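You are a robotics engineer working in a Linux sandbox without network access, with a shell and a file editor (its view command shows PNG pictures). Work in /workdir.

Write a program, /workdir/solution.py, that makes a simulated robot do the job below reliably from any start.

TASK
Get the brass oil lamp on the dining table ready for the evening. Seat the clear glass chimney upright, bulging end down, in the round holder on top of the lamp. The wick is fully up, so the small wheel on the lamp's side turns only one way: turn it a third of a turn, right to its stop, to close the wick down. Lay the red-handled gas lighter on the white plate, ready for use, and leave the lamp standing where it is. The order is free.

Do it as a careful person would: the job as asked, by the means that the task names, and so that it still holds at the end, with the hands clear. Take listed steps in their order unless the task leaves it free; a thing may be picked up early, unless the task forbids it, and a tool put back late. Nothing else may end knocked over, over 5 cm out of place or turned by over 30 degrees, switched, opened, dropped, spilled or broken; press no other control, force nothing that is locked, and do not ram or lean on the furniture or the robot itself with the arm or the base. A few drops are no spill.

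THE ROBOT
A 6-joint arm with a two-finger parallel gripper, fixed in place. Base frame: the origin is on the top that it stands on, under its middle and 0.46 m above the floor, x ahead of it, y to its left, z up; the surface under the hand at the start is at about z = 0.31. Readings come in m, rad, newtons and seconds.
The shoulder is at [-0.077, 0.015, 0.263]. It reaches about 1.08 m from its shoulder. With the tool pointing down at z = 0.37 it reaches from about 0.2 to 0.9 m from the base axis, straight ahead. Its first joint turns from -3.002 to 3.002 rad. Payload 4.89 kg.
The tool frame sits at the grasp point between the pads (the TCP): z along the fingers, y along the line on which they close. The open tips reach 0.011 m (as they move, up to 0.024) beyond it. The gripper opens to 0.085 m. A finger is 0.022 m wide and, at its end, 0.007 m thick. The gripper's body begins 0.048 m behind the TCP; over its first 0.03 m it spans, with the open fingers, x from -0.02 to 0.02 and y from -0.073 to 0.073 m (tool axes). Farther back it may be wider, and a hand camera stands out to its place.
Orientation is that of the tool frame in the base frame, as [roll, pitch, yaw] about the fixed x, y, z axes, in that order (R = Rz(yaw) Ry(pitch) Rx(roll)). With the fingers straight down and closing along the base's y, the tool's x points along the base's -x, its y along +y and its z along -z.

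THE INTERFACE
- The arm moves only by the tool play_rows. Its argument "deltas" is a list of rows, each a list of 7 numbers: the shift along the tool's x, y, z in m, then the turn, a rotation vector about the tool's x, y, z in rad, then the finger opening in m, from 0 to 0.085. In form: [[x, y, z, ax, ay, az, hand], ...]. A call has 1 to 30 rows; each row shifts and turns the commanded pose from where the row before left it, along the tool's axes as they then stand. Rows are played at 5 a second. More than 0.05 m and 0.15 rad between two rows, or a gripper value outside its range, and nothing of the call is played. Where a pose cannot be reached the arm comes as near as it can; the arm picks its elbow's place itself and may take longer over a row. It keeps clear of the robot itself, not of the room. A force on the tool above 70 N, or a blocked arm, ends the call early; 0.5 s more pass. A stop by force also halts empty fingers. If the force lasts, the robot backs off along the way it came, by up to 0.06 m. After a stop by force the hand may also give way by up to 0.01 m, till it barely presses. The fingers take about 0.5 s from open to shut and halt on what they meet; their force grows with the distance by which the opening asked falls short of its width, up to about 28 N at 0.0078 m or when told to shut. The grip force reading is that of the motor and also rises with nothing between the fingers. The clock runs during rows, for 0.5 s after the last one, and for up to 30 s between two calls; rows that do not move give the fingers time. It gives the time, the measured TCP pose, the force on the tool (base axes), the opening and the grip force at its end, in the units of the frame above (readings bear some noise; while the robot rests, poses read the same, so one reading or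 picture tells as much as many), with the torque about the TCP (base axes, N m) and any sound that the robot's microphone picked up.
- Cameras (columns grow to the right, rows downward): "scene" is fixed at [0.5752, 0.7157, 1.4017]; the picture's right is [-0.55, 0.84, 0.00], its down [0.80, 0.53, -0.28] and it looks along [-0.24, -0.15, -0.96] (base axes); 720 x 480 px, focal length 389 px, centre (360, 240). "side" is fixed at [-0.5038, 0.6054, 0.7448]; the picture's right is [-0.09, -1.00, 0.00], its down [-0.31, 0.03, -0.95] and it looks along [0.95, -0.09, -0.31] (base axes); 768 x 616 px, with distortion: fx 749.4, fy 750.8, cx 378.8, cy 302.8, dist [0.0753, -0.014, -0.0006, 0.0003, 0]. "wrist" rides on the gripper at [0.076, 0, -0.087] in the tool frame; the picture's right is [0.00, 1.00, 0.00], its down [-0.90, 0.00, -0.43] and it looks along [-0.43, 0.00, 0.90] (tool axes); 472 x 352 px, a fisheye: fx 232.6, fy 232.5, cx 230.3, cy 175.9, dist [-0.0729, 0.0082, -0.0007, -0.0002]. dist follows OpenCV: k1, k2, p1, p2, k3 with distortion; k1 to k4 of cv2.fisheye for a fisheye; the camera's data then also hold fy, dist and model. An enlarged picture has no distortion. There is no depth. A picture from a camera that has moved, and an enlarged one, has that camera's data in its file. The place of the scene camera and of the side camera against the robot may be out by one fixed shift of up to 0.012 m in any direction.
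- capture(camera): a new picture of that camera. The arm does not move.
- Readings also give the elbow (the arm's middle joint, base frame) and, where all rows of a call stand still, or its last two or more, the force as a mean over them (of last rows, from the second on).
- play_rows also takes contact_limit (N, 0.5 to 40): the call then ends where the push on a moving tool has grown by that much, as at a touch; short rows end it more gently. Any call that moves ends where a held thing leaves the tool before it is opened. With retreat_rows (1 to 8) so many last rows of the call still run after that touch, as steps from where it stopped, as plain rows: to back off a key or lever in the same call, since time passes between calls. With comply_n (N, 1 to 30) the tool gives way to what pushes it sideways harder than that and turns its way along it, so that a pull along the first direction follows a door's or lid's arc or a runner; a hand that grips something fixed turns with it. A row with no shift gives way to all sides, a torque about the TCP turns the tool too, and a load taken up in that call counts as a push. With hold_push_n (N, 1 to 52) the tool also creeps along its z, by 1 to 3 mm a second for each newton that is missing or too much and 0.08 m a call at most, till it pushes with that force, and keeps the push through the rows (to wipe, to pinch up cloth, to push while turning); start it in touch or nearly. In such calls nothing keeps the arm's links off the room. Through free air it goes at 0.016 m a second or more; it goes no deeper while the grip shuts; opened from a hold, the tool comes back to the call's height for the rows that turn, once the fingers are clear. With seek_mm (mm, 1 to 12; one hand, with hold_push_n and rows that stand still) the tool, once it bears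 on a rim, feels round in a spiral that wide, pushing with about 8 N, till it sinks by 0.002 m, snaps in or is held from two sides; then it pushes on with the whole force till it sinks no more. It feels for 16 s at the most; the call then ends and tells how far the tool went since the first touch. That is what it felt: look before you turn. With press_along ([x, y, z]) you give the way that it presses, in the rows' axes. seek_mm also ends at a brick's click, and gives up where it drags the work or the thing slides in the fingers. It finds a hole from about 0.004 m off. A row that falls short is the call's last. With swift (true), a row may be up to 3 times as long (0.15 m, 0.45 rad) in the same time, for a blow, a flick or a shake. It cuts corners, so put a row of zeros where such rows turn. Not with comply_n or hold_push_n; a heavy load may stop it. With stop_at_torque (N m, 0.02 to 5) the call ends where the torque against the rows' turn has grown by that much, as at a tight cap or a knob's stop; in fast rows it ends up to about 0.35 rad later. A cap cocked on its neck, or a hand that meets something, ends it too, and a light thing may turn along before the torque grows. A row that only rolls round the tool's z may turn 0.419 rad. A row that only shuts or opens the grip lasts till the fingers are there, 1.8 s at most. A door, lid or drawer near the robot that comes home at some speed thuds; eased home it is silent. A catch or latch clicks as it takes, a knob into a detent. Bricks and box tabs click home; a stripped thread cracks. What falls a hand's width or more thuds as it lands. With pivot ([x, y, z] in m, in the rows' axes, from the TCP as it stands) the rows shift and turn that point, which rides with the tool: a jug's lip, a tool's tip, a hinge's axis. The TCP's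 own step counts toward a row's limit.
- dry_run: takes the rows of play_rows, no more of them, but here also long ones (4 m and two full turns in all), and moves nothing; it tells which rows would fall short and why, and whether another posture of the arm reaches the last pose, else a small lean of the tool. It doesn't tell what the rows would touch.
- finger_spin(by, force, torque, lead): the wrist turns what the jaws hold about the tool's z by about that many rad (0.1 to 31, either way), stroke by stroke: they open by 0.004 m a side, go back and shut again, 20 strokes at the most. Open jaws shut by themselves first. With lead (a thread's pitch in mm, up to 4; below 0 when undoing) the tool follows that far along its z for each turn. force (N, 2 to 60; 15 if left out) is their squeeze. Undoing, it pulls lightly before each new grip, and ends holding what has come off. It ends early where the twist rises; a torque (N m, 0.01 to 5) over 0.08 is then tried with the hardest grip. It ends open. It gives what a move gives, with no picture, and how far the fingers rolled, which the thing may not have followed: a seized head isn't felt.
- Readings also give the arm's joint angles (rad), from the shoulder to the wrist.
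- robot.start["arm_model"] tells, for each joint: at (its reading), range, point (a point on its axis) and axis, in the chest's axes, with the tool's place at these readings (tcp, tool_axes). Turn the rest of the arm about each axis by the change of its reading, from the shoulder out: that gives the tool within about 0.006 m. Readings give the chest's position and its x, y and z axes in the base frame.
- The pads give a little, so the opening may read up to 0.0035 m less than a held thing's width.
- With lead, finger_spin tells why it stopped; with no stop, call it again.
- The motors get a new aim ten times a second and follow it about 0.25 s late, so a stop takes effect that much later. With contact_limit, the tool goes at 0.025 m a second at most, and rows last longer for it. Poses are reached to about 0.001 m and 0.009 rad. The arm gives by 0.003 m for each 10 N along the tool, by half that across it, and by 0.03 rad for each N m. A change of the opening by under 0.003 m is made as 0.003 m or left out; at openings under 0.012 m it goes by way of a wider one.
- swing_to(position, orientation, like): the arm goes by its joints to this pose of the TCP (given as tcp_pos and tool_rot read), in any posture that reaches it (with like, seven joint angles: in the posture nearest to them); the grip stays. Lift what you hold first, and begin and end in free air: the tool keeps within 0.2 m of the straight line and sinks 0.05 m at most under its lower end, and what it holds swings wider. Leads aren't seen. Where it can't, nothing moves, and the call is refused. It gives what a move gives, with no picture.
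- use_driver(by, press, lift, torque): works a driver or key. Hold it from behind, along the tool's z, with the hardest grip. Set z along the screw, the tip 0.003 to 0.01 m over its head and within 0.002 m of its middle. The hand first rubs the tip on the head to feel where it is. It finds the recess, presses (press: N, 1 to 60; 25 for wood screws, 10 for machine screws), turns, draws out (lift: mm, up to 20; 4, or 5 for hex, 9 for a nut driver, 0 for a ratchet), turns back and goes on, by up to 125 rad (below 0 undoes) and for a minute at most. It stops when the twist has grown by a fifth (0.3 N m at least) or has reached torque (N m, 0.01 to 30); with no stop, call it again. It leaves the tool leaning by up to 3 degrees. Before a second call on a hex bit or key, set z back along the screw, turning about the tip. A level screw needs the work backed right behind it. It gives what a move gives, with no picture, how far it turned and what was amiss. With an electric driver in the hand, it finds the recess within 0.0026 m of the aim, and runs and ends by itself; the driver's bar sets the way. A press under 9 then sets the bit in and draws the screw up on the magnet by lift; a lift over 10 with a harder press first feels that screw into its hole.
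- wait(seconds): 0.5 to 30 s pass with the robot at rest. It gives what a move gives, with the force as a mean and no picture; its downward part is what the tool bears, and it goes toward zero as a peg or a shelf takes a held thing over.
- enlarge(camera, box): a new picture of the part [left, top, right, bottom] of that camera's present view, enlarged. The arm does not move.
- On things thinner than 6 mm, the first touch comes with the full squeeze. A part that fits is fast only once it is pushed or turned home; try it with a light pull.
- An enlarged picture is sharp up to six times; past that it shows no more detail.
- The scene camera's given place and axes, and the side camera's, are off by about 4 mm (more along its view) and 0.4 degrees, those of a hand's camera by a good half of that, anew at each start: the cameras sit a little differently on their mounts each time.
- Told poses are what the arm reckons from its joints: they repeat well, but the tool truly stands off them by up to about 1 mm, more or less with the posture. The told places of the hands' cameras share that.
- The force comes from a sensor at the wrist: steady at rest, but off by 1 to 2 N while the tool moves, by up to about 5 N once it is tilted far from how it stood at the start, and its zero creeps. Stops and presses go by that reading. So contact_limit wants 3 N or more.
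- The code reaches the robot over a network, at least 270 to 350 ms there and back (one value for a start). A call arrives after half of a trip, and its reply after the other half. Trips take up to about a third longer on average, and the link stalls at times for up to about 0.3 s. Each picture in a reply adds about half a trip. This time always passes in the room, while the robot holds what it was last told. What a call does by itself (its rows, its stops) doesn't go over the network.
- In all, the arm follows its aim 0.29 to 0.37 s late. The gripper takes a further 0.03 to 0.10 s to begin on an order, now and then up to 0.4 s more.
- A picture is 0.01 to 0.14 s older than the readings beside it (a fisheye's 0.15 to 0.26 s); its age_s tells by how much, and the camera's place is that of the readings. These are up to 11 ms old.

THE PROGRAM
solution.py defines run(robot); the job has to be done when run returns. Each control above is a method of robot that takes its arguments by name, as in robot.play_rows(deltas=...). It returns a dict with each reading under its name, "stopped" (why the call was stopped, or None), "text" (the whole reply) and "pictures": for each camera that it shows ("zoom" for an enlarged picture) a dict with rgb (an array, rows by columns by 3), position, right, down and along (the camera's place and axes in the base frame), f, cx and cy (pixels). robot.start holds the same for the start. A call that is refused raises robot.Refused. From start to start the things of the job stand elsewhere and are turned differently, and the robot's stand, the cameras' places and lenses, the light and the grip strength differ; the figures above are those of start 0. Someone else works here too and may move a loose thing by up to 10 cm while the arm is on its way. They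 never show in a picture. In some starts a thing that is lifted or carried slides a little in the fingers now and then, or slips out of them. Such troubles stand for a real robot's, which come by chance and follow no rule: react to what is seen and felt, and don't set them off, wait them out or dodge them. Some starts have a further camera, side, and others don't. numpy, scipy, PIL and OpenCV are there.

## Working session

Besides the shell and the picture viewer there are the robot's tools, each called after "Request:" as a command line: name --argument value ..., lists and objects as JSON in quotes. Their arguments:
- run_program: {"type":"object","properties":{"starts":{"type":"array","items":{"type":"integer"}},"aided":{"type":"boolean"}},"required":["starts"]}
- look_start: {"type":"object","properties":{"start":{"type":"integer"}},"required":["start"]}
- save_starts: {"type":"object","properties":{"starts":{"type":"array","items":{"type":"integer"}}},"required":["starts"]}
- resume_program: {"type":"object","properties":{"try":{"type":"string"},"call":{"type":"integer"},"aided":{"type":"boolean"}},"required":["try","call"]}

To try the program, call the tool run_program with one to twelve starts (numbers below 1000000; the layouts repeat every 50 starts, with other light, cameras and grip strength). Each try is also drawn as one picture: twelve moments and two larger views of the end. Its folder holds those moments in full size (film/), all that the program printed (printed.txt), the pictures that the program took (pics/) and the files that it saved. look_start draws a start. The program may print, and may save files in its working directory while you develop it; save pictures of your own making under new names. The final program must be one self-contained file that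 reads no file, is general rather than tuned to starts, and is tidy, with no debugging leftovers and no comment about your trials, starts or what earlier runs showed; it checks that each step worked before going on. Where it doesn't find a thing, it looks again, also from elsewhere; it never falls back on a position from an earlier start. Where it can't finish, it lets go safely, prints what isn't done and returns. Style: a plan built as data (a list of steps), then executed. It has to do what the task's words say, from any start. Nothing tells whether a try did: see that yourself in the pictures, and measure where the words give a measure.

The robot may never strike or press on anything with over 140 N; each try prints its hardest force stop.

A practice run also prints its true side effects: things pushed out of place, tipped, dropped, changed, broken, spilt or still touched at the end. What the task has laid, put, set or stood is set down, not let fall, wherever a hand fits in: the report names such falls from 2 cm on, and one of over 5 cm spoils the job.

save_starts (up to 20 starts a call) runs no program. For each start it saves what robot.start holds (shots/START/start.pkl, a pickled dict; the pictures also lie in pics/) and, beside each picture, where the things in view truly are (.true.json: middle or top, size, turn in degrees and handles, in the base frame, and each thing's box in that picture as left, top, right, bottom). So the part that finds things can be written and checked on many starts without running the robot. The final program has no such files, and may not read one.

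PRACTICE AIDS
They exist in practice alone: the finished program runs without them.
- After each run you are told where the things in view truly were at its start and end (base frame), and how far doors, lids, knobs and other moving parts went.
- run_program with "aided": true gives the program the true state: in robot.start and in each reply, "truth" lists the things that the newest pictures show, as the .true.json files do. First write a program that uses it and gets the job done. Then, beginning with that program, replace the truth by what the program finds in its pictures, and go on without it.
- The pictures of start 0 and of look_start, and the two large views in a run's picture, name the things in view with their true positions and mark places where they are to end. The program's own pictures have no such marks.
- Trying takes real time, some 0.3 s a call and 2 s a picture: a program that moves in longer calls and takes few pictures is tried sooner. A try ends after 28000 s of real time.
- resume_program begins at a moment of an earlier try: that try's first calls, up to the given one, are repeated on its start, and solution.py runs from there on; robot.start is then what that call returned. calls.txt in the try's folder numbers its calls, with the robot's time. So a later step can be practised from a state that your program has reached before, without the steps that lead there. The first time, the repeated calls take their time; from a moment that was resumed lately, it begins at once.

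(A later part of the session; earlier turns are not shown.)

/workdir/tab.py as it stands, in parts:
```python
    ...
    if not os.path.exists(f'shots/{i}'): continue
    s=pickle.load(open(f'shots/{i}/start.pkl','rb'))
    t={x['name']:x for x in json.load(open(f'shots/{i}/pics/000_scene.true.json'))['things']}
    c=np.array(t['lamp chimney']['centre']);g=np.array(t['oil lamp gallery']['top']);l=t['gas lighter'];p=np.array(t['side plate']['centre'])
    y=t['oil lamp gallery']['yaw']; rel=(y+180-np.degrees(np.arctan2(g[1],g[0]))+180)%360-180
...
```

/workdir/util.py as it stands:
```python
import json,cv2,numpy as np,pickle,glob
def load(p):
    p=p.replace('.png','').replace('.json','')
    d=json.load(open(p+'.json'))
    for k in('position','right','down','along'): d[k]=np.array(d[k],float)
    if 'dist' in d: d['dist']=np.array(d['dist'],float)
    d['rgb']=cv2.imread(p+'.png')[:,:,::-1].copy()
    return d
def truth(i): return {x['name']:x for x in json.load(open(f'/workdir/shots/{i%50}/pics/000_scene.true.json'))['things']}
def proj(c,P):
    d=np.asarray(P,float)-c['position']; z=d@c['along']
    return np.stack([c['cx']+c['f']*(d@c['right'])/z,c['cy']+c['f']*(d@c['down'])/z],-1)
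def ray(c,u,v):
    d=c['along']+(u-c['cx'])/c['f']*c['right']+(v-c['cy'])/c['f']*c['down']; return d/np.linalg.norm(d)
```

View /workdir/m.png

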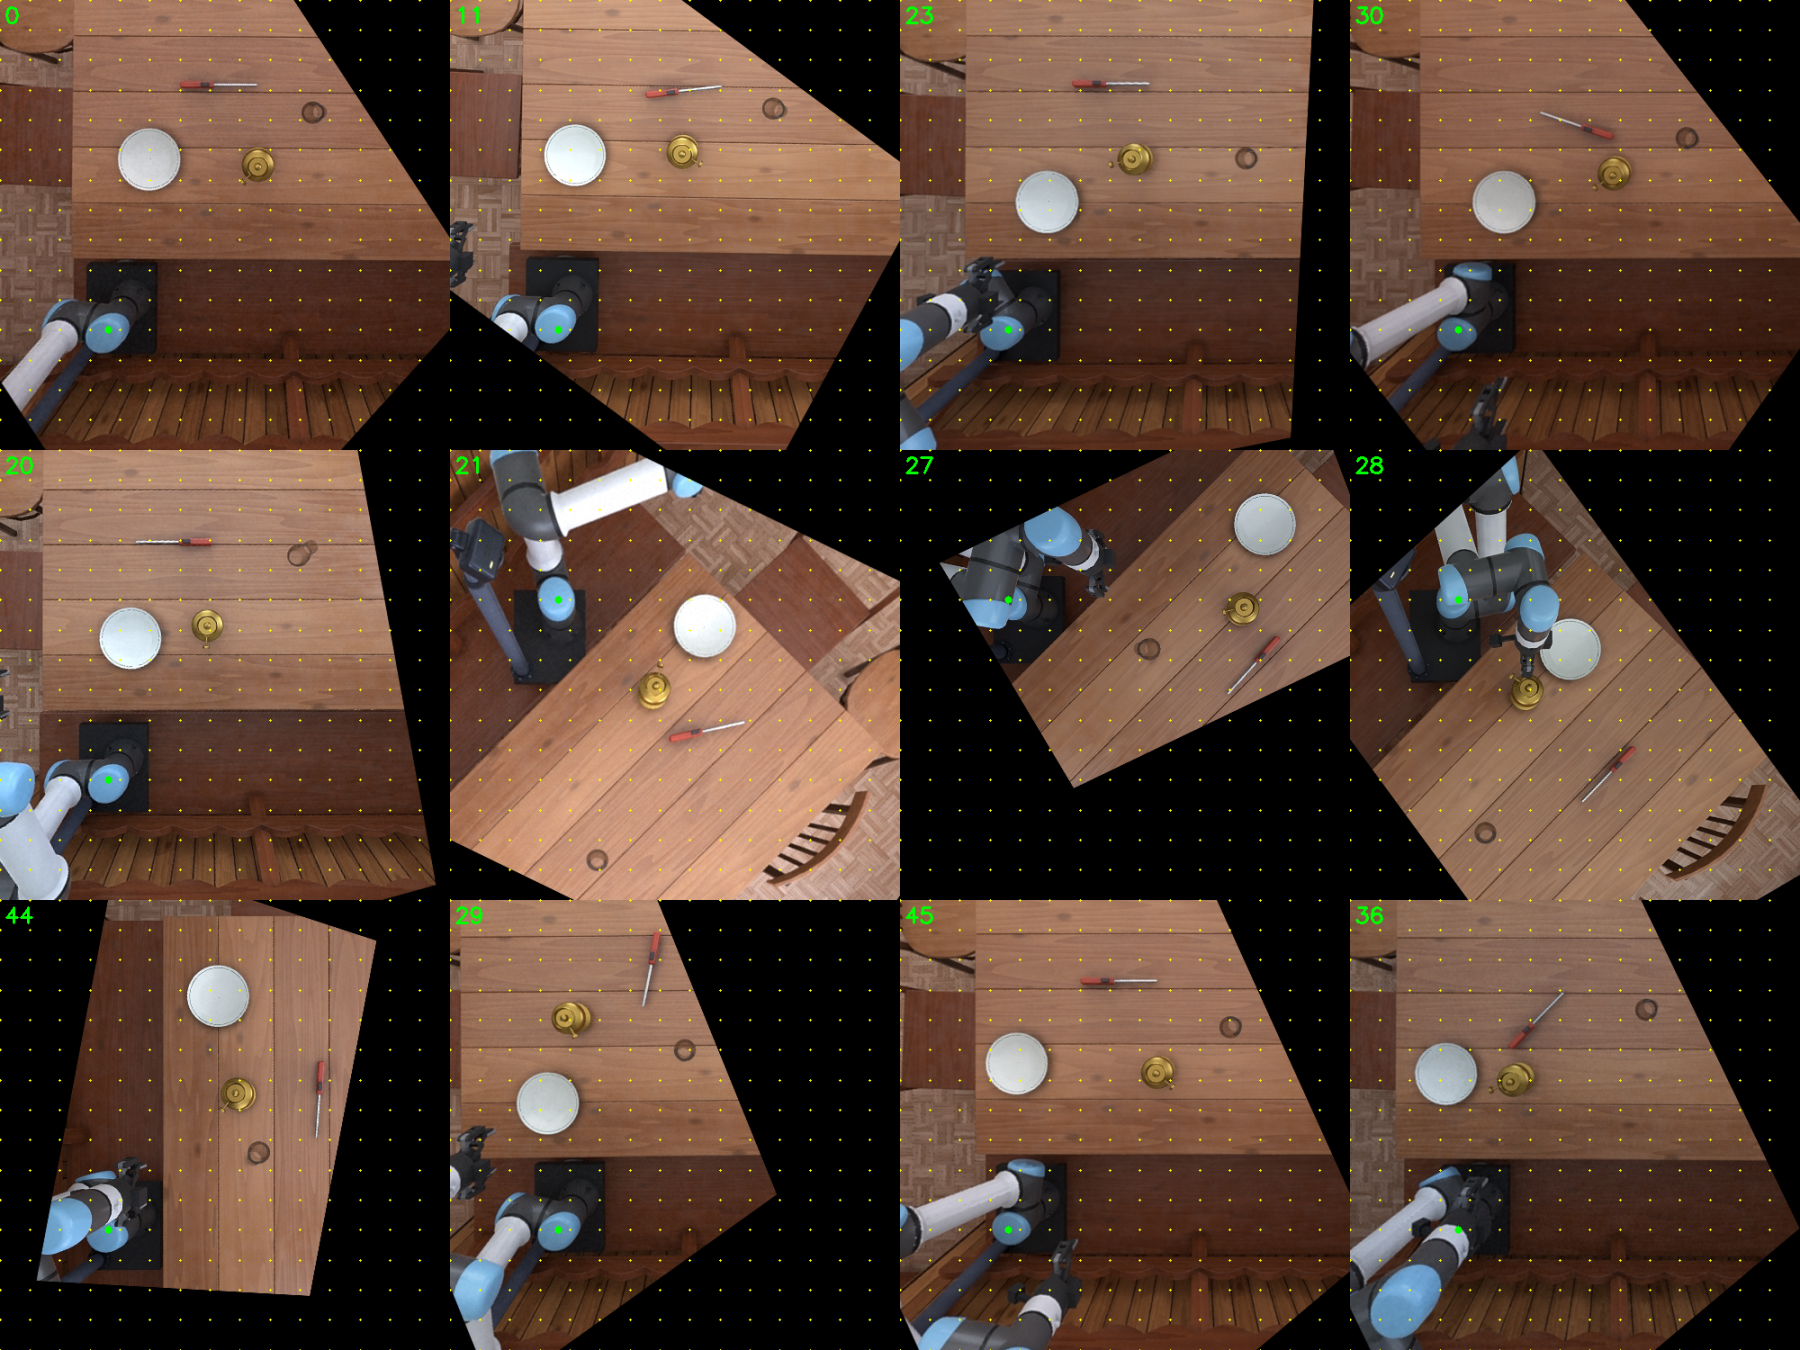

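```bash
mkdir -p /workdir/src; cd /workdir; cat > src/a_head.py <<'E'
"""Gets the oil lamp ready: wick wheel to its stop, lighter on the plate, chimney in the holder."""
import itertools
from dataclasses import dataclass

import cv2
import numpy as np
from scipy.ndimage import map_coordinates
from scipy.optimize import least_squares
from scipy.spatial.transform import Rotation

UP = np.array([0.0, 0.0, 1.0])
TABLE_Z = 0.31


class Trouble(Exception):
    """A step did not work out."""


def unit(v):
    v = np.asarray(v, float)
    return v / np.linalg.norm(v, axis=-1, keepdims=True)


def heading(angle):
    """The level unit vector at this angle from the base's x."""
    angle = np.asarray(angle, float)
    return np.stack([np.cos(angle), np.sin(angle), np.zeros_like(angle)], -1)


def wrap(angle):
    return (angle + np.pi) % (2 * np.pi) - np.pi


def turn(rotvec):
    return Rotation.from_rotvec(rotvec).as_matrix()


def on_table(xy, height=0.0):
    return np.array([xy[0], xy[1], TABLE_Z + height])


def pose(position, axes):
    """A 4x4 pose from a position and a rotation matrix."""
    matrix = np.eye(4)
    matrix[:3, :3], matrix[:3, 3] = axes, position
    return matrix


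def shifted(matrix, by):
    return pose(matrix[:3, 3] + by, matrix[:3, :3])


def carried(matrix, points):
    """Points given in a pose's own frame, in the frame around it."""
    return np.asarray(points) @ matrix[:3, :3].T + matrix[:3, 3]


def turned_about(matrix, point, rotvec):
    rotation = turn(rotvec)
    return pose(point + rotation @ (matrix[:3, 3] - point), rotation @ matrix[:3, :3])


def hand_axes(yaw, lean, camera_side=1):
    """Tool axes with the fingers leaning from straight down toward `yaw` and closing level.

    The hand camera is on top for camera_side 1 and underneath for -1."""
    z = np.sin(lean) * heading(yaw) - np.cos(lean) * UP
    x = camera_side * (np.cos(lean) * heading(yaw) + np.sin(lean) * UP)
    return np.column_stack([x, np.cross(z, x), z])


E
cat > src/b_arm.py <<'E'
# ---------------------------------------------------------------- the arm's geometry

SHOULDER = np.array([0.06, 0.0, 0.263])
UPPER_ARM, FOREARM, WRIST_LINK, HAND_LENGTH = 0.425, 0.392, 0.1, 0.2421
UPPER_ARM_ASIDE, FOREARM_ASIDE, WRIST_ASIDE = 0.138, 0.007, 0.134
JOINT_LOW = np.array([-2.9, -0.45, 0.2, -1.1, 0.3, -3.02])
JOINT_HIGH = np.array([2.9, 1.5, 2.5, 4.7, 2.85, 3.02])
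CAMERA_AT = np.array([0.076, 0.0, -0.087])
CAMERA_LOOKS = np.array([-0.43, 0.0, 0.903])


def arm_frames(joints):
    """Points and directions along the arm for joint angles of shape (n, 6)."""
    q1, q2, q3, q4, q5, q6 = (np.atleast_2d(joints)[:, [i]] for i in range(6))
    out, aside = heading(q1[:, 0]), heading(q1[:, 0] + np.pi / 2)
    upper = np.sin(q2) * out + np.cos(q2) * UP
    fore = np.sin(q2 + q3) * out + np.cos(q2 + q3) * UP
    pitch = q2 + q3 - q4
    link = np.cos(pitch) * out - np.sin(pitch) * UP
    z = aside * np.cos(q5) - (np.cos(pitch) * UP + np.sin(pitch) * out) * np.sin(q5)
    x = -link * np.cos(q6) - np.cross(z, link) * np.sin(q6)
    elbow = SHOULDER + UPPER_ARM * upper
    wrist = elbow + FOREARM * fore
    hub = wrist + WRIST_ASIDE * aside + WRIST_LINK * link
    tool = np.tile(np.eye(4), (len(hub), 1, 1))
    tool[:, :3, :] = np.stack([x, np.cross(z, x), z, hub + HAND_LENGTH * z], -1)
    return dict(aside=aside, elbow=elbow, wrist=wrist, hub=hub, link=link, tool=tool)


def joints_for(poses):
    """Joint angles (n, 6) for tool poses (n, 4, 4), elbow up; NaN where out of reach."""
    poses = np.asarray(poses).reshape(-1, 4, 4)
    x, z = poses[:, :3, 0], poses[:, :3, 2]
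    hub = poses[:, :3, 3] - HAND_LENGTH * z - SHOULDER
    with np.errstate(invalid="ignore"):
        q1 = np.arctan2(hub[:, 1], hub[:, 0]) - np.arcsin(WRIST_ASIDE / np.hypot(hub[:, 0], hub[:, 1]))
        out, aside = heading(q1), heading(q1 + np.pi / 2)
        q5 = np.arccos((z * aside).sum(1))
        pitch = np.arctan2(-(z * out).sum(1), -z[:, 2])
        link = np.cos(pitch)[:, None] * out - np.sin(pitch)[:, None] * UP
        wrist = hub - WRIST_LINK * link
        ahead, high = (wrist * out).sum(1), wrist[:, 2]
        q3 = np.arccos((ahead**2 + high**2 - UPPER_ARM**2 - FOREARM**2) / (2 * UPPER_ARM * FOREARM))
        q2 = np.arctan2(ahead, high) - np.arctan2(FOREARM * np.sin(q3), UPPER_ARM + FOREARM * np.cos(q3))
    q6 = np.arctan2(-(x * np.cross(z, link)).sum(1), -(x * link).sum(1))
    return np.stack([wrap(q1), q2, q3, q2 + q3 - pitch, q5, q6], 1)


def joint_room(joints):
    """How far (rad) each posture is from the nearest joint limit; negative when beyond it."""
    room = np.minimum(joints - JOINT_LOW, JOINT_HIGH - joints).min(1)
    return np.where(np.isnan(room), -1.0, room)


def hand_balls(opening):
    """Balls (x, y, z, radius) in the tool frame that cover the hand, without the finger tips."""
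    balls = [(0, 0, z, 0.044) for z in (-0.17, -0.145, -0.12, -0.097)]
    balls += [(0.05, 0, -0.125, 0.03), (0.078, 0, -0.108, 0.034)]
    for side in (-1, 1):
        spread = opening / 2
        balls += [(0, side * 0.04, -0.085, 0.026), (0, side * (0.036 + 0.42 * spread), -0.062, 0.022),
                  (0, side * (0.026 + 0.65 * spread), -0.04, 0.019), (0, side * (0.014 + spread), -0.02, 0.016)]
    return np.array(balls)


def tip_balls(opening):
    """Balls that cover the two finger tips."""
    ahead = 0.024 - 0.013 * (opening / 0.085) ** 2
    return np.array([(x, side * (opening / 2 + 0.0035), z, 0.005)
                     for x in (-0.007, 0.007) for side in (-1, 1) for z in (ahead - 0.004, ahead - 0.018)])


def arm_balls(frames):
    """Centres (n, m, 3) and radii (m) of balls that cover the arm's links."""
    aside, elbow, wrist, hub, link = (frames[k] for k in ("aside", "elbow", "wrist", "hub", "link"))
    z = frames["tool"][:, :3, 2]
    links = [(SHOULDER + UPPER_ARM_ASIDE * aside, elbow + UPPER_ARM_ASIDE * aside, 0.052, 18),
             (elbow + 0.02 * aside, elbow + 0.15 * aside, 0.06, 3),
             (elbow + FOREARM_ASIDE * aside, wrist + FOREARM_ASIDE * aside, 0.042, 13),
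             (wrist - 0.015 * aside, wrist + WRIST_ASIDE * aside, 0.043, 6),
             (hub - 0.113 * link, hub + 0.012 * link, 0.043, 5),
             (hub - 0.02 * z, hub + 0.06 * z, 0.043, 4)]
    centres = [a[:, None] + np.linspace(0, 1, n)[:, None] * (b - a)[:, None] for a, b, _, n in links]
    return np.concatenate(centres, 1), np.concatenate([[r] * n for _, _, r, n in links])


def gap_to(centres, radii, posts, table_edge):
    """The least gap (n) between balls and the table, or upright posts (x, y, radius, top)."""
    normal, offset = table_edge
    before = offset - centres[..., :2] @ normal
    gaps = [corner_distance(before, centres[..., 2] - TABLE_Z)]
    for x, y, radius, top in posts:
        gaps.append(corner_distance(np.hypot(centres[..., 0] - x, centres[..., 1] - y) - radius,
                                    centres[..., 2] - top))
    return (np.min(gaps, 0) - radii).min(1)


def corner_distance(a, b):
    return np.hypot(np.maximum(a, 0), np.maximum(b, 0)) + np.minimum(np.maximum(a, b), 0)


def placed_balls(tools, balls):
    return np.einsum("nij,mj->nmi", tools[:, :3, :3], balls[:, :3]) + tools[:, None, :3, 3], balls[:, 3]


E
cat > kin_test.py <<'E'
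exec(open('src/a_head.py').read()); exec(open('src/b_arm.py').read())
from util import *
err=[]
for i in range(50):
    s=pickle.load(open(f'shots/{i}/start.pkl','rb'))
    q=np.array(s['joint angles'])[[0,1,3,4,5,6]]; T=arm_frames(q)['tool'][0]
    R=Rotation.from_euler('xyz',s['tool_rot']).as_matrix()
    err.append([*(T[:3,3]-s['tcp_pos']),np.abs(T[:3,:3]-R).max(),np.abs(joints_for(pose(s['tcp_pos'],R))[0]-q).max()])
print(np.abs(err).max(0))
def edge(i):
    a={21:-45,28:-45,27:-45,44:0}.get(i,90); return heading(np.radians(a))[:2],0.243
for i in range(50):
    t=truth(i); c=np.array(t['lamp chimney']['centre']); g=np.array(t['oil lamp gallery']['top']);w=t['wick wheel']['handles'][0]
    posts=[(g[0],g[1],0.051,0.392),(g[0],g[1],0.033,0.418),(g[0],g[1],0.012,0.432),(w[0],w[1],0.013,0.421)]
    rad=np.arctan2(c[1],c[0]-0.06)
    if np.hypot(c[0]-.06,c[1])<0.93: continue
    line=''
    for side in(1,-1):
        C=list(itertools.product(range(20,91,5),range(-50,51,5),[0.465]))
        P=np.array([pose([c[0],c[1],z],hand_axes(rad+np.radians(ga),np.radians(th),side)) for th,ga,z in C])
        P[:,:3,3]-=0.004*P[:,:3,2]
        q=joints_for(P); ok=joint_room(q)>0; 
        if not ok.any(): line+=' none'; continue
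        F=arm_frames(q[ok]); ga=gap_to(*arm_balls(F),posts,edge(i)); gh=gap_to(*placed_balls(F['tool'],hand_balls(0.085)),posts,edge(i))
        sc=np.minimum(ga,gh); k=np.argmax(sc); line+=f' | {np.array(C)[ok][k][:2]} arm {ga[k]:.3f} hand {gh[k]:.3f} q {np.round(q[ok][k][[1,2,5]],2)}'
    print(i,'%.3f'%np.hypot(c[0]-.06,c[1]),line)
E
python3 kin_test.py
```

```text
[0.00071589 0.00064041 0.00099319 0.0025964  0.00285288]
0 0.991  | [60. 10.] arm 0.028 hand 0.104 q [0.88 0.77 2.94] | [60. 10.] arm 0.028 hand 0.052 q [ 0.88  0.77 -0.21]
1 1.004  | [65.  5.] arm 0.024 hand 0.149 q [0.92 0.76 3.02] | [65.  5.] arm 0.024 hand 0.098 q [ 0.92  0.76 -0.12]
11 1.017  | [65. 10.] arm 0.019 hand 0.136 q [0.97 0.66 2.97] | [65.  5.] arm 0.019 hand 0.098 q [ 0.96  0.68 -0.12]
12 0.931  | [55.  5.] arm 0.044 hand 0.153 q [0.69 1.04 2.97] | [55. -5.] arm 0.045 hand 0.121 q [ 0.7   1.04 -0.04]
13 0.939  | [60.  5.] arm 0.043 hand 0.151 q [0.72 1.06 2.99] | [60.  5.] arm 0.043 hand 0.109 q [ 0.72  1.06 -0.15]
20 0.978  | [60.  5.] arm 0.034 hand 0.151 q [0.83 0.86 2.99] | [60.  0.] arm 0.034 hand 0.109 q [ 0.83  0.87 -0.09]
22 0.991  | [60.  5.] arm 0.030 hand 0.151 q [0.87 0.79 3.  ] | [60.  5.] arm 0.030 hand 0.109 q [ 0.87  0.79 -0.14]
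23 0.990  | [65. 15.] arm 0.033 hand 0.149 q [0.89 0.82 2.91] | [65. 15.] arm 0.033 hand 0.098 q [ 0.89  0.82 -0.23]
24 0.948  | [60.  5.] arm 0.041 hand 0.151 q [0.74 1.02 2.99] | [60.  0.] arm 0.041 hand 0.109 q [ 0.74  1.02 -0.09]
25 0.964  | [60.  5.] arm 0.037 hand 0.151 q [0.79 0.94 2.99] | [60.  0.] arm 0.037 hand 0.109 q [ 0.79  0.94 -0.09]
30 0.997  | [65. 10.] arm 0.029 hand 0.110 q [0.9  0.8  2.97] | [65. 10.] arm 0.029 hand 0.071 q [ 0.9   0.8  -0.18]
31 0.943  | [60.  5.] arm 0.043 hand 0.151 q [0.73 1.05 2.99] | [60. -5.] arm 0.044 hand 0.109 q [ 0.73  1.04 -0.04]
32 0.944  | [60. 10.] arm 0.042 hand 0.132 q [0.73 1.03 2.93] | [60. 10.] arm 0.042 hand 0.098 q [ 0.73  1.03 -0.21]
36 0.961  | [60.  5.] arm 0.039 hand 0.151 q [0.78 0.95 2.99] | [60. -5.] arm 0.039 hand 0.109 q [ 0.78  0.95 -0.03]
38 0.943  | [60.  5.] arm 0.042 hand 0.146 q [0.73 1.04 2.99] | [60.  0.] arm 0.042 hand 0.096 q [ 0.73  1.04 -0.09]
42 0.978  | [60.  5.] arm 0.034 hand 0.151 q [0.83 0.86 2.99] | [60.  5.] arm 0.034 hand 0.109 q [ 0.83  0.86 -0.15]
45 0.988  | [60. 15.] arm 0.031 hand 0.123 q [0.88 0.77 2.87] | [60. 15.] arm 0.031 hand 0.087 q [ 0.88  0.77 -0.27]
```

```bash
cd /workdir; python3 - <<'E'
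from util import *
def top(c,ctr,yaw,z,a0,a1,b,s):
    d=np.array([np.cos(yaw),np.sin(yaw)]);t=np.array([-d[1],d[0]])
    A,B=np.meshgrid(np.arange(a0,a1,s),np.arange(b,-b,-s))
    P=np.stack([ctr[0]+A*d[0]+B*t[0],ctr[1]+A*d[1]+B*t[1],0*A+z],-1)
    uv=proj(c,P).astype(np.float32); im=cv2.remap(c['rgb'][:,:,::-1],uv[...,0],uv[...,1],cv2.INTER_CUBIC).copy()
    for a in np.arange(round(a0,2),a1,0.01):
        x=int(round((a-a0)/s)); cv2.line(im,(x,0),(x,12 if abs(a)>1e-6 else 30),(0,255,0),1)
    return im
a=top(load('runs/004_start0/pics/008_zoom'),(0.425,0.82),0,0.328,-0.15,0.15,0.03,0.00025)
b=top(load('runs/004_start0/pics/006_zoom'),(0.556,0.567),np.radians(-134),0.408,-0.06,0.09,0.06,0.000125)
cv2.imwrite('m.png',np.vstack([a,b[180:780]]))
E
```

```text
(no output)
```

View /workdir/m.png

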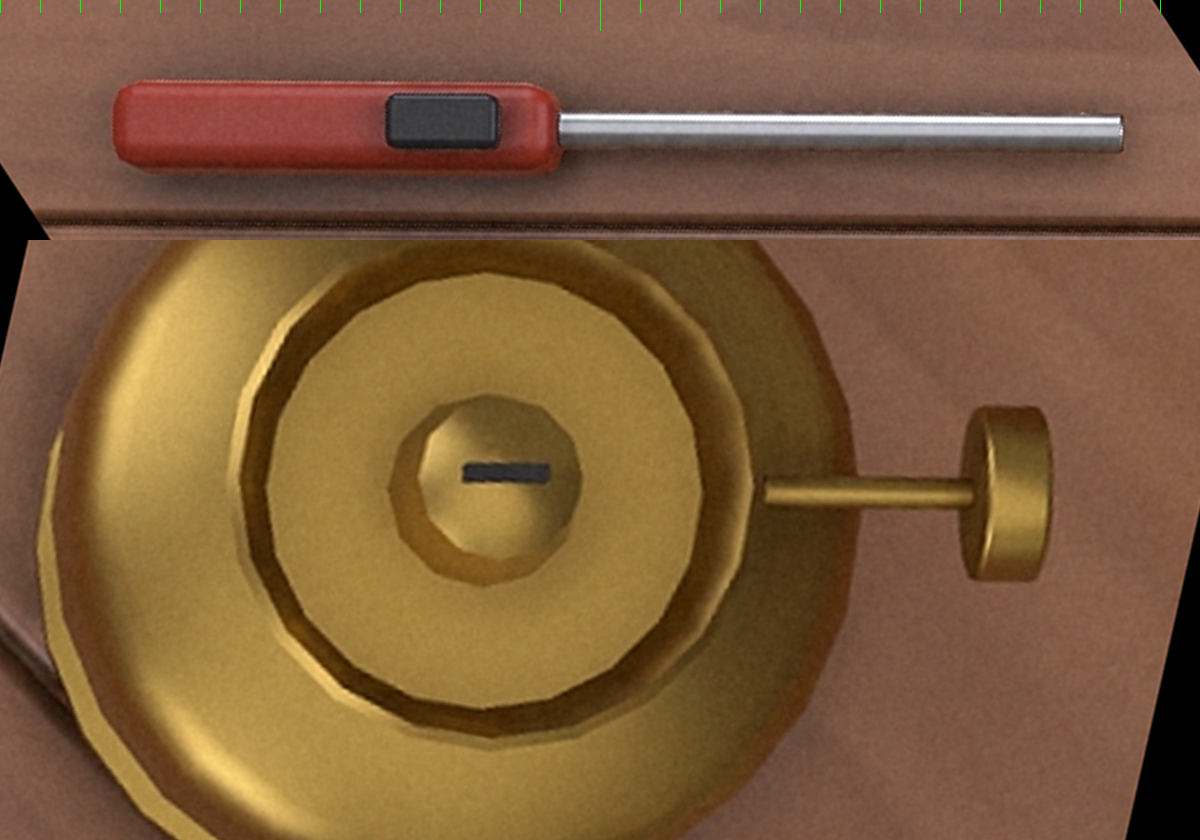

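```bash
cd /workdir; cat > src/c_things.py <<'E'
# ---------------------------------------------------------------- the things (m, heights over the table)

LAMP_BODY = [(0.012, 0.028), (0.044, 0.049), (0.05, 0.061), (0.05, 0.072), (0.045, 0.081), (0.03, 0.091)]
HOLDER_FLOOR, HOLDER_FLOOR_RADIUS = 0.094, 0.027
HOLDER_RIM, HOLDER_RIM_RADIUS = 0.107, 0.0325
WICK_TOP = 0.122
WHEEL_HEIGHT, WHEEL_OUT, WHEEL_RADIUS, WHEEL_THICK = 0.098, 0.064, 0.011, 0.008
WHEEL_TRAVEL = 2 * np.pi / 3
CHIMNEY = [(0.025, 0.0), (0.025, 0.015), (0.036, 0.04), (0.0335, 0.062), (0.0205, 0.102), (0.02, 0.18)]
CHIMNEY_TALL, NECK_RADIUS = 0.18, 0.02
HANDLE_LONG, HANDLE_THICK, WAND_END, WAND_RADIUS = 0.11, 0.022, 0.195, 0.0045
PLATE_RADIUS, PLATE_RIM = 0.1, 0.025


@dataclass
class Layout:
    """What is known of the table. A place is the point on which a thing stands."""
    edge: tuple = None
    lamp: np.ndarray = None
    wheel_yaw: float = None
    chimney: np.ndarray = None
    lighter: np.ndarray = None
    lighter_yaw: float = None
    plate: np.ndarray = None

    def wheel(self):
        return self.lamp + WHEEL_OUT * heading(self.wheel_yaw) + WHEEL_HEIGHT * UP

    def posts(self, without=()):
        """The things as upright cylinders (x, y, radius, top)."""
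        parts = []
        if self.lamp is not None:
            parts += [("lamp", self.lamp, r, h) for r, h in
                      ((0.051, 0.075), (0.045, 0.084), (0.033, HOLDER_RIM), (0.012, WICK_TOP))]
            parts += [("wheel", self.wheel(), 0.012, WHEEL_RADIUS)]
        if self.chimney is not None:
            parts += [("chimney", self.chimney, 0.036, 0.085), ("chimney", self.chimney, 0.022, CHIMNEY_TALL)]
        if self.lighter is not None:
            parts += [("lighter", self.lighter + s * heading(self.lighter_yaw), 0.016, 0.03)
                      for s in np.arange(-0.045, WAND_END, 0.03)]
        if self.plate is not None:
            parts += [("plate", self.plate, PLATE_RADIUS, PLATE_RIM)]
        return [(at[0], at[1], r, at[2] + h) for name, at, r, h in parts if name not in without]


def lighter_frame(place, yaw):
    """The frame under the handle's middle, x toward the wand's tip."""
    return pose(place, turn(yaw * UP))


def lighter_balls():
    return np.array([(s, 0, 0.011, 0.013 if s < 0.06 else 0.007) for s in np.arange(-0.045, WAND_END + 0.01, 0.02)])


def chimney_balls():
    return np.array([(0, 0, 0.02, 0.03), (0, 0, 0.048, 0.037), (0, 0, 0.085, 0.028), (0, 0, 0.12, 0.022)])


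def in_hand(balls, frame):
    """A thing's balls in the tool frame, given the thing's frame there."""
    return np.column_stack([carried(frame, balls[:, :3]), balls[:, 3]])


E
cat > src/d_plan.py <<'E'
# ---------------------------------------------------------------- choosing poses and ways

OPEN = 0.085
WHEEL_OPENING, LIGHTER_OPENING = 0.038, 0.046
WHEEL_STROKE = np.radians(46)
WHEEL_DEPTH = 0.013
NECK_GRIP = 0.148
NECK_DEPTH = 0.003


def ease(poses, layout, opening, without=(), held=None, tips=True):
    """For each pose 1 if it is well within reach and clear of everything, 0 at the limit, less beyond."""
    joints = joints_for(poses)
    result = np.minimum(joint_room(joints) / 0.1, 1.0)
    good = result > 0
    if not good.any():
        return result
    frames = arm_frames(joints[good])
    tools, posts = frames["tool"], layout.posts(without)
    terms = [result[good],
             gap_to(*arm_balls(frames), layout.posts(), layout.edge) / 0.04,
             gap_to(*placed_balls(tools, hand_balls(opening)), posts, layout.edge) / 0.012]
    if tips:
        terms.append(gap_to(*placed_balls(tools, tip_balls(opening)), posts, layout.edge) / 0.003)
    if held is not None:
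        terms.append(gap_to(*placed_balls(tools, held), posts, layout.edge) / 0.015)
    result[good] = np.min(terms, 0)
    return result


def ease_of_runs(runs, layout, opening, **how):
    """The least ease along each run of poses (n, k, 4, 4); -1 where a joint would have to jump."""
    runs = np.asarray(runs)
    count, length = runs.shape[:2]
    least = ease(runs.reshape(-1, 4, 4), layout, opening, **how).reshape(count, length).min(1)
    if length == 1:
        return least
    jumps = np.nan_to_num(np.abs(np.diff(joints_for(runs).reshape(count, length, 6), axis=1))).max((1, 2))
    return np.where(jumps < 1.2, least, -1.0)


def best_of(eases, costs, what):
    """The index of the easiest choice, less its cost."""
    eases = np.asarray(eases)
    if eases.max() < 0.1:
        raise Trouble(f"the arm has no clear way to {what}")
    return int(np.argmax(np.where(eases >= 0.1, eases - np.asarray(costs), -np.inf)))


def effort(poses, joints):
    """How far the joints have to turn to get to each pose."""
    return np.nan_to_num(np.abs(joints_for(poses) - joints) @ [1, 1, 1, 0.7, 0.7, 0.4], nan=20.0)


def backed_off(tool, by):
    return shifted(tool, -by * tool[:3, 2])


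def view_pose(layout, target, distance, joints, wanted=-UP, unlike=(), **how):
    """A pose whose hand camera looks at `target`, about along `wanted`, rolled apart from the poses `unlike`."""
    runs, costs = [], []
    for yaw, lean, roll in itertools.product(np.radians(range(0, 360, 30)), np.radians([1, 15, 30, 45]),
                                             np.radians(range(0, 360, 30))):
        sight = hand_axes(yaw, lean)
        axes = sight @ turn(roll * UP) @ turn([0, np.arcsin(-CAMERA_LOOKS[0]) - 0.12, 0])
        runs.append([pose(target - distance * sight[:, 2] - axes @ CAMERA_AT, axes)])
        costs.append(0.6 * np.arccos(np.clip(sight[:, 2] @ wanted, -1, 1))
                     + sum(0.25 * (1 + axes[:, 1] @ other[:3, 1]) for other in unlike))
    runs = np.array(runs)
    costs = np.array(costs) + 0.04 * effort(runs, joints)
    lowered = runs.copy()
    lowered[..., 2, 3] -= 0.025
    eases = ease_of_runs(np.concatenate([runs, lowered], 1), layout, OPEN, **how)
    return runs[best_of(eases, costs, "look from close by")][0]


def wheel_grip(layout, slant, side, roll):
    """The tool on the wheel's rim, `slant` off the wheel's axis and rolled about that axis from upright."""
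    axes = hand_axes(layout.wheel_yaw + np.pi, np.pi / 2 - slant, side)
    grip = pose(layout.wheel() + 0.002 * heading(layout.wheel_yaw) - WHEEL_DEPTH * axes[:, 2], axes)
    return turned_about(grip, layout.wheel(), roll * heading(layout.wheel_yaw))


def plan_wheel(layout, joints):
    """The slant, camera side and middle roll of the best stroke on the wheel."""
    choices = list(itertools.product(np.radians([90, 80, 70, 60, 50]), (1, -1), np.radians(range(-40, 41, 5))))
    runs = []
    for slant, side, roll in choices:
        stroke = [wheel_grip(layout, slant, side, roll + k * WHEEL_STROKE / 2) for k in (-1, 0, 1)]
        runs.append([backed_off(stroke[0], 0.06), *stroke, backed_off(stroke[-1], 0.06)])
    runs = np.array(runs)
    costs = [0.25 * abs(roll) + 0.15 * abs(slant - 1.4) for slant, _, roll in choices] + 0.01 * effort(runs[:, 0], joints)
    return choices[best_of(ease_of_runs(runs, layout, WHEEL_OPENING, without=["wheel"]), costs, "the wick wheel")]


def handle_grip(pitch, side, roll=0.0):
    """The tool on the lighter's handle, in the lighter's frame, with the finger tips just off the table."""
    axes = turn([roll, 0, 0]) @ hand_axes(0.0, pitch, side)
    grip = pose(np.array([0, 0, HANDLE_THICK / 2]) - 0.014 * axes[:, 2], axes)
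    lowest = min(carried(grip, tip_balls(w)[:, :3])[:, 2].min() for w in (HANDLE_THICK, LIGHTER_OPENING)) - 0.005
    return backed_off(grip, (0.0025 - lowest) / -axes[2, 2])


def plate_runs(layout, grip, yaws):
    """For each direction of the wand, the tool over the plate and down on it."""
    downs = [lighter_frame(layout.plate - 0.02 * heading(yaw) + 0.016 * UP, yaw) @ grip for yaw in yaws]
    return np.array([[shifted(down, 0.09 * UP), down] for down in downs])


def plate_ease(layout, grip, runs):
    held = in_hand(lighter_balls(), np.linalg.inv(grip))
    held[:, 3] -= 0.012
    return ease_of_runs(runs, layout, 0.04, without=["plate", "lighter"], held=held)


WAND_YAWS = np.radians(range(0, 360, 10))


def plan_lighter(layout, joints):
    """The pitch, camera side and roll of a grip on the lighter with which the plate can be reached too."""
    frame = lighter_frame(layout.lighter, layout.lighter_yaw)
    grips = list(itertools.product(np.radians(range(-50, 51, 10)), (1, -1)))
    at_plate = {g: plate_ease(layout, handle_grip(*g), plate_runs(layout, handle_grip(*g), WAND_YAWS)).max() for g in grips}
    choices = [(*g, roll) for g in grips for roll in np.radians(range(-24, 25, 3))]
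    tools = [frame @ handle_grip(*choice) for choice in choices]
    runs = np.array([[backed_off(tool, 0.07), tool, shifted(tool, 0.04 * UP)] for tool in tools])
    eases = np.minimum(ease_of_runs(runs, layout, LIGHTER_OPENING, without=["lighter"], tips=False),
                       [at_plate[choice[:2]] for choice in choices])
    costs = [0.25 * abs(pitch) + 1.3 * abs(roll) for pitch, _, roll in choices] + 0.01 * effort(runs[:, 0], joints)
    return choices[best_of(eases, costs, "the lighter")]


def neck_grip(foot, yaw, lean):
    """The tool on the neck of a chimney that stands at `foot`."""
    axes = hand_axes(yaw, lean)
    return pose(foot + NECK_GRIP * UP - NECK_DEPTH * axes[:, 2], axes)


def before_neck(grip):
    """Where the open hand waits before, and goes after, a grip on the neck."""
    return shifted(backed_off(grip, 0.075), 0.02 * UP)


def bearing(point):
    return np.arctan2(point[1] - SHOULDER[1], point[0] - SHOULDER[0])


NECK_SWINGS = np.radians(range(-70, 71, 5))


def neck_eases(layout, foot, lean, lift, without):
    """The ease of a grip on the neck at `foot` for each of the swings off the arm's own bearing."""
    grips = [neck_grip(foot, bearing(foot) + swing, lean) for swing in NECK_SWINGS]
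    runs = [[before_neck(grip), grip, shifted(grip, lift * UP)] for grip in grips]
    return ease_of_runs(runs, layout, OPEN, without=without, tips=False)


def plan_chimney(layout):
    """The lean of the hand, its yaw at the chimney and its swing at the lamp."""
    seat = layout.lamp + HOLDER_FLOOR * UP
    choices, eases, costs = [], [], []
    for lean in np.radians([40, 45, 50, 55, 60, 65, 70, 75]):
        at_table = neck_eases(layout, layout.chimney, lean, 0.14, ["chimney"])
        at_lamp = neck_eases(layout, seat, lean, 0.05, ["chimney"])
        for (i, first), (j, second) in itertools.product(enumerate(NECK_SWINGS), repeat=2):
            if first * second > 0:
                choices.append((lean, bearing(layout.chimney) + first, second))
                eases.append(min(at_table[i], at_lamp[j]))
                costs.append(0.3 * abs(lean - 1.0) + 0.05 * (abs(first) + abs(second)))
    return choices[best_of(eases, costs, "the chimney")]


def joint_way(stops):
    """Tool poses along straight joint moves through the given postures."""
    way = [np.linspace(a, b, int(np.abs(b - a).max() / 0.05) + 2)[1:] for a, b in zip(stops, stops[1:])]
    return arm_frames(np.concatenate(way))["tool"]


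def level_way(start, goal, height):
    """Tool poses up to `height`, round the base and down to the goal, with what is held kept upright."""
    a, b = start[:3, 3] - SHOULDER, goal[:3, 3] - SHOULDER
    swing = wrap(bearing(goal[:3, 3]) - bearing(start[:3, 3]))
    rest = Rotation.from_matrix(turn(-swing * UP) @ goal[:3, :3] @ start[:3, :3].T).as_rotvec()
    level = max(height, start[2, 3], goal[2, 3])
    way = [shifted(start, t * (level - start[2, 3]) * UP) for t in np.linspace(0.2, 1, 5)]
    for t in np.linspace(0, 1, 25)[1:]:
        reach = (1 - t) * np.hypot(*a[:2]) + t * np.hypot(*b[:2])
        at = SHOULDER + reach * heading(bearing(start[:3, 3]) + t * swing)
        way.append(pose([at[0], at[1], level], turn(t * swing * UP) @ turn(t * rest) @ start[:3, :3]))
    return np.array(way + [shifted(goal, t * (level - goal[2, 3]) * UP) for t in np.linspace(0.8, 0, 5)])


def plan_way(layout, start, goal, opening, upright=False, **how):
    """A clear way from one tool pose to another."""
    if upright:
        ways = [level_way(start, goal, max(start[2, 3], goal[2, 3]) + rise) for rise in (0, 0.03, 0.06, 0.1)]
    else:
        first, last = joints_for(np.array([start, goal]))
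        if np.isnan([first, last]).any():
            raise Trouble("a pose is out of reach")

        def raised(joints, by):
            return joints - by * np.array([0, 1, 0, 1, 0, 0]) if by else joints

        def lifted(tool, joints, by):
            higher = joints_for(shifted(tool, by * UP))[0]
            return higher if np.abs(higher - joints).max() < 0.8 else raised(joints, 1.5 * by)

        ways = [joint_way([first, last])]
        for up, down in sorted(itertools.product((0, 0.05, 0.1, 0.17, 0.25), repeat=2), key=sum)[1:]:
            ways.append(joint_way([first, lifted(start, first, up), lifted(goal, last, down), last]))
    eases = []
    for way in ways:
        lowered = way.copy()
        gone = np.minimum(*(np.linalg.norm(way[:, :3, 3] - end[:3, 3], axis=1) for end in (start, goal)))
        lowered[:, 2, 3] -= np.minimum(0.3 * gone, 0.03) * (not upright)
        wanted = ease(np.array([start, goal]), layout, opening, **how).min()
        least = min(ease_of_runs([way], layout, opening, **how)[0], np.nan_to_num(ease(lowered, layout, opening, **how)).min() + 0.2)
        if least >= min(wanted, 0.8) - 0.05:
            return way
        eases.append(least)
    return ways[best_of(eases, np.zeros(len(ways)), "its next place")]


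E
cat > plan_test.py <<'E'
import time
for f in 'a_head b_arm c_things d_plan'.split(): exec(open(f'src/{f}.py').read())
from util import *
def true_layout(i):
    t=truth(i); a={21:-45,28:-45,27:-45,44:0}.get(i%50,90); l=t['gas lighter']; ly=np.radians(l['yaw'])
    return Layout((heading(np.radians(a))[:2],0.243),on_table(t['oil lamp gallery']['top']),np.radians(t['oil lamp gallery']['yaw']),on_table(t['lamp chimney']['centre']),on_table(l['centre'])-0.07*heading(ly),ly,on_table(t['side plate']['centre']))
if __name__=='__main__':
  for i in range(50):
    L=true_layout(i); s=pickle.load(open(f'shots/{i}/start.pkl','rb')); q=np.array(s['joint angles'])[[0,1,3,4,5,6]]
    out=str(i); t0=time.time()
    old=best_of; seen=[]
    def best_of(e,c,w):
        k=old(e,c,w); seen.append(e[k]); return k
    for name,fn in(('wheel',lambda:plan_wheel(L,q)),('lighter',lambda:plan_lighter(L,q)),('chim',lambda:plan_chimney(L))):
        try:
            r=list(fn())
            if name=='chim': r[1]-=bearing(L.chimney)
            out+=f' | {name} '+' '.join('%d'%(round(np.degrees(x)) if not isinstance(x,int) else x) for x in r)+' e%.2f'%seen[-1]
        except Trouble as e: out+=f' | {e}'
    best_of=old
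    print(out,'%.1fs'%(time.time()-t0))
E
python3 plan_test.py
```

```text
0 | wheel 80 -1 0 e1.00 | lighter 40 -1 0 e1.00 | chim 60 10 5 e0.48 0.3s
1 | wheel 80 -1 0 e1.00 | lighter 20 -1 0 e1.00 | chim 70 15 5 e0.46 0.2s
2 | wheel 80 -1 0 e1.00 | lighter -20 -1 0 e1.00 | chim 55 10 5 e1.00 0.2s
3 | wheel 80 1 0 e1.00 | lighter 30 -1 0 e1.00 | chim 55 5 35 e1.00 0.2s
4 | the arm has no clear way to the wick wheel | lighter 30 -1 0 e1.00 | chim 55 5 10 e1.00 0.2s
5 | wheel 80 -1 0 e1.00 | lighter 40 -1 0 e1.00 | chim 55 10 5 e1.00 0.2s
6 | wheel 80 -1 0 e1.00 | lighter 0 1 0 e1.00 | chim 55 10 10 e1.00 0.3s
7 | wheel 80 -1 0 e1.00 | lighter 40 -1 0 e1.00 | chim 55 10 5 e1.00 0.2s
8 | the arm has no clear way to the wick wheel | lighter 30 -1 0 e0.80 | chim 55 5 10 e1.00 0.2s
9 | wheel 80 1 0 e1.00 | lighter 40 -1 0 e1.00 | chim 55 10 10 e1.00 0.2s
10 | wheel 80 -1 30 e1.00 | lighter 0 -1 0 e1.00 | chim 55 5 10 e1.00 0.3s
11 | wheel 80 1 25 e1.00 | lighter 20 -1 0 e1.00 | chim 70 10 5 e0.20 0.2s
12 | wheel 80 1 0 e1.00 | lighter 40 -1 0 e1.00 | chim 55 10 5 e1.00 0.2s
13 | wheel 80 1 0 e1.00 | lighter -10 1 0 e1.00 | chim 55 10 5 e1.00 0.2s
14 | wheel 80 -1 0 e1.00 | lighter 0 1 0 e1.00 | chim 55 10 10 e1.00 0.2s
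15 | wheel 80 -1 0 e1.00 | lighter 0 1 0 e1.00 | chim 55 10 10 e1.00 0.3s
16 | wheel 80 1 30 e1.00 | lighter -10 1 0 e1.00 | chim 55 10 10 e1.00 0.3s
17 | wheel 80 1 10 e1.00 | lighter 20 -1 0 e1.00 | chim 55 5 5 e1.00 0.2s
18 | wheel 80 -1 0 e1.00 | lighter 40 -1 0 e1.00 | chim 55 10 5 e1.00 0.2s
19 | wheel 80 -1 5 e1.00 | lighter 10 1 -15 e0.62 | chim 55 10 10 e1.00 0.2s
20 | wheel 80 1 0 e1.00 | lighter -30 1 0 e1.00 | chim 65 15 5 e0.76 0.2s
21 | wheel 80 -1 20 e1.00 | lighter 0 -1 0 e1.00 | chim 55 -25 -50 e0.61 0.3s
22 | wheel 80 -1 0 e1.00 | lighter 40 -1 0 e1.00 | chim 70 15 10 e0.67 0.2s
23 | wheel 80 -1 0 e1.00 | lighter 40 -1 0 e1.00 | chim 65 15 10 e0.79 0.2s
24 | wheel 80 -1 0 e1.00 | lighter 30 -1 0 e0.99 | chim 60 15 5 e0.99 0.2s
25 | wheel 80 -1 0 e1.00 | lighter -30 1 0 e1.00 | chim 60 10 35 e0.88 0.3s
26 | wheel 80 1 0 e1.00 | lighter -20 1 0 e1.00 | chim 55 10 5 e1.00 0.3s
27 | wheel 80 -1 0 e1.00 | lighter -40 1 0 e1.00 | chim 55 45 10 e1.00 0.2s
28 | wheel 90 -1 -35 e0.73 | lighter 0 1 0 e1.00 | chim 55 -35 -65 e0.94 0.2s
29 | wheel 80 1 0 e1.00 | lighter -40 -1 15 e0.68 | chim 55 10 5 e1.00 0.2s
30 | wheel 80 -1 0 e1.00 | lighter -10 1 0 e0.99 | chim 70 15 10 e0.66 0.2s
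31 | wheel 80 1 0 e1.00 | lighter 0 -1 0 e1.00 | chim 55 10 5 e1.00 0.2s
32 | wheel 90 1 10 e1.00 | lighter 0 -1 0 e1.00 | chim 55 10 5 e1.00 0.2s
33 | wheel 90 1 30 e1.00 | lighter 40 -1 0 e1.00 | chim 55 5 10 e1.00 0.2s
34 | wheel 80 -1 0 e1.00 | lighter 40 -1 0 e1.00 | chim 55 5 5 e1.00 0.2s
35 | wheel 80 1 20 e1.00 | lighter 40 -1 0 e1.00 | chim 55 10 10 e1.00 0.3s
36 | wheel 80 -1 0 e1.00 | lighter 0 -1 0 e1.00 | chim 60 15 35 e0.89 0.3s
37 | wheel 80 1 5 e1.00 | lighter 20 -1 0 e1.00 | chim 55 10 5 e1.00 0.2s
38 | wheel 80 -1 0 e1.00 | lighter 0 1 0 e1.00 | chim 55 10 5 e1.00 0.3s
39 | wheel 80 -1 0 e1.00 | lighter 40 -1 0 e1.00 | chim 55 5 35 e1.00 0.2s
40 | wheel 90 -1 0 e1.00 | lighter 0 -1 0 e1.00 | chim 55 5 45 e1.00 0.3s
41 | wheel 80 -1 0 e1.00 | lighter 0 1 0 e1.00 | chim 55 10 5 e1.00 0.3s
42 | wheel 80 -1 0 e1.00 | lighter -10 1 0 e1.00 | chim 65 15 5 e0.80 0.2s
43 | wheel 80 -1 0 e1.00 | lighter 0 1 0 e1.00 | chim 55 10 35 e1.00 0.2s
44 | wheel 80 -1 0 e1.00 | lighter -30 1 0 e0.96 | chim 55 25 5 e1.00 0.2s
45 | wheel 80 1 20 e1.00 | lighter 40 -1 0 e1.00 | chim 60 10 5 e0.57 0.2s
46 | wheel 80 -1 0 e1.00 | lighter 0 -1 0 e1.00 | chim 55 10 5 e1.00 0.3s
47 | wheel 80 1 15 e1.00 | lighter 40 -1 0 e1.00 | chim 55 10 5 e1.00 0.3s
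48 | wheel 80 -1 20 e1.00 | lighter 40 -1 0 e1.00 | chim 55 10 10 e1.00 0.2s
49 | wheel 70 1 0 e1.00 | lighter 30 -1 0 e1.00 | chim 55 10 10 e1.00 0.3s
```

```bash
cd /workdir; python3 - <<'E'
import re
s=open('src/d_plan.py').read()
a=s.index('def plan_wheel'); b=s.index('def handle_grip')
s=s[:a]+'''def plan_wheel(layout, joints):
    """The slant, camera side, middle roll and length of the best stroke on the wheel."""
    choices = list(itertools.product(np.radians(range(30, 121, 10)), (1, -1), np.radians(range(-40, 41, 5)),
                                     np.radians([46, 34, 23])))
    runs = []
    for slant, side, roll, stroke in choices:
        grips = [wheel_grip(layout, slant, side, roll + k * stroke / 2) for k in (-1, 0, 1)]
        runs.append([backed_off(grips[1], 0.05), *grips])
    runs = np.array(runs)
    costs = [0.25 * abs(roll) + 0.15 * abs(slant - 1.4) - 0.8 * stroke for slant, _, roll, stroke in choices]
    eases = ease_of_runs(runs, layout, WHEEL_OPENING, without=["wheel"])
    return choices[best_of(eases, costs + 0.01 * effort(runs[:, 0], joints), "the wick wheel")]


'''+s[b:]
s=s.replace("WHEEL_STROKE = np.radians(46)\n","")
s=s.replace('''def neck_eases(layout, foot, lean, lift, without):''','''def raised_neck(grip, by):
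    """The grip lifted, and drawn a little toward the robot as it rises."""
    return shifted(grip, by * UP - 0.25 * by * heading(bearing(grip[:3, 3])))


def neck_eases(layout, foot, lean, lift):''')
s=s.replace('''    runs = [[before_neck(grip), grip, shifted(grip, lift * UP)] for grip in grips]
    return ease_of_runs(runs, layout, OPEN, without=without, tips=False)''','''    runs = [[before_neck(grip), grip, lift(grip)] for grip in grips]
    return ease_of_runs(runs, layout, OPEN, without=["chimney"], tips=False)''')
s=s.replace('''lean, 0.14, ["chimney"])''','''lean, lambda grip: raised_neck(grip, 0.14))''').replace('''lean, 0.05, ["chimney"])''','''lean, lambda grip: shifted(grip, 0.05 * UP))''')
open('src/d_plan.py','w').write(s)
E
python3 plan_test.py | grep -E "^(0|1|4|8|10|11|16|20|21|22|28|30|33|45) "
```

```text
0 | wheel 80 -1 0 46 e1.00 | lighter 40 -1 0 e1.00 | chim 60 15 5 e0.68 0.5s
1 | wheel 80 -1 0 46 e1.00 | lighter 20 -1 0 e1.00 | chim 60 10 5 e0.57 0.5s
4 | wheel 100 1 20 46 e1.00 | lighter 30 -1 0 e1.00 | chim 55 5 10 e1.00 0.5s
8 | wheel 100 1 20 34 e0.95 | lighter 30 -1 0 e0.80 | chim 55 5 10 e1.00 0.5s
10 | wheel 100 -1 15 46 e1.00 | lighter 0 -1 0 e1.00 | chim 55 5 10 e1.00 0.5s
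11 | wheel 80 1 15 46 e1.00 | lighter 20 -1 0 e1.00 | chim 60 10 5 e0.44 0.5s
16 | wheel 80 1 25 46 e1.00 | lighter -10 1 0 e1.00 | chim 55 10 10 e1.00 0.5s
20 | wheel 80 1 0 46 e1.00 | lighter -30 1 0 e1.00 | chim 60 10 5 e0.81 0.5s
21 | wheel 80 -1 15 46 e1.00 | lighter 0 -1 0 e1.00 | chim 55 -25 -50 e0.61 0.5s
22 | wheel 80 -1 0 46 e1.00 | lighter 40 -1 0 e1.00 | chim 60 10 5 e0.73 0.5s
28 | wheel 110 -1 0 46 e1.00 | lighter 0 1 0 e1.00 | chim 55 -35 -65 e0.94 0.4s
30 | wheel 80 -1 0 46 e1.00 | lighter -10 1 0 e0.99 | chim 60 10 10 e0.71 0.5s
33 | wheel 90 1 25 46 e0.98 | lighter 40 -1 0 e1.00 | chim 55 5 10 e1.00 0.5s
45 | wheel 80 1 15 46 e1.00 | lighter 40 -1 0 e1.00 | chim 55 10 5 e0.74 0.5s
```

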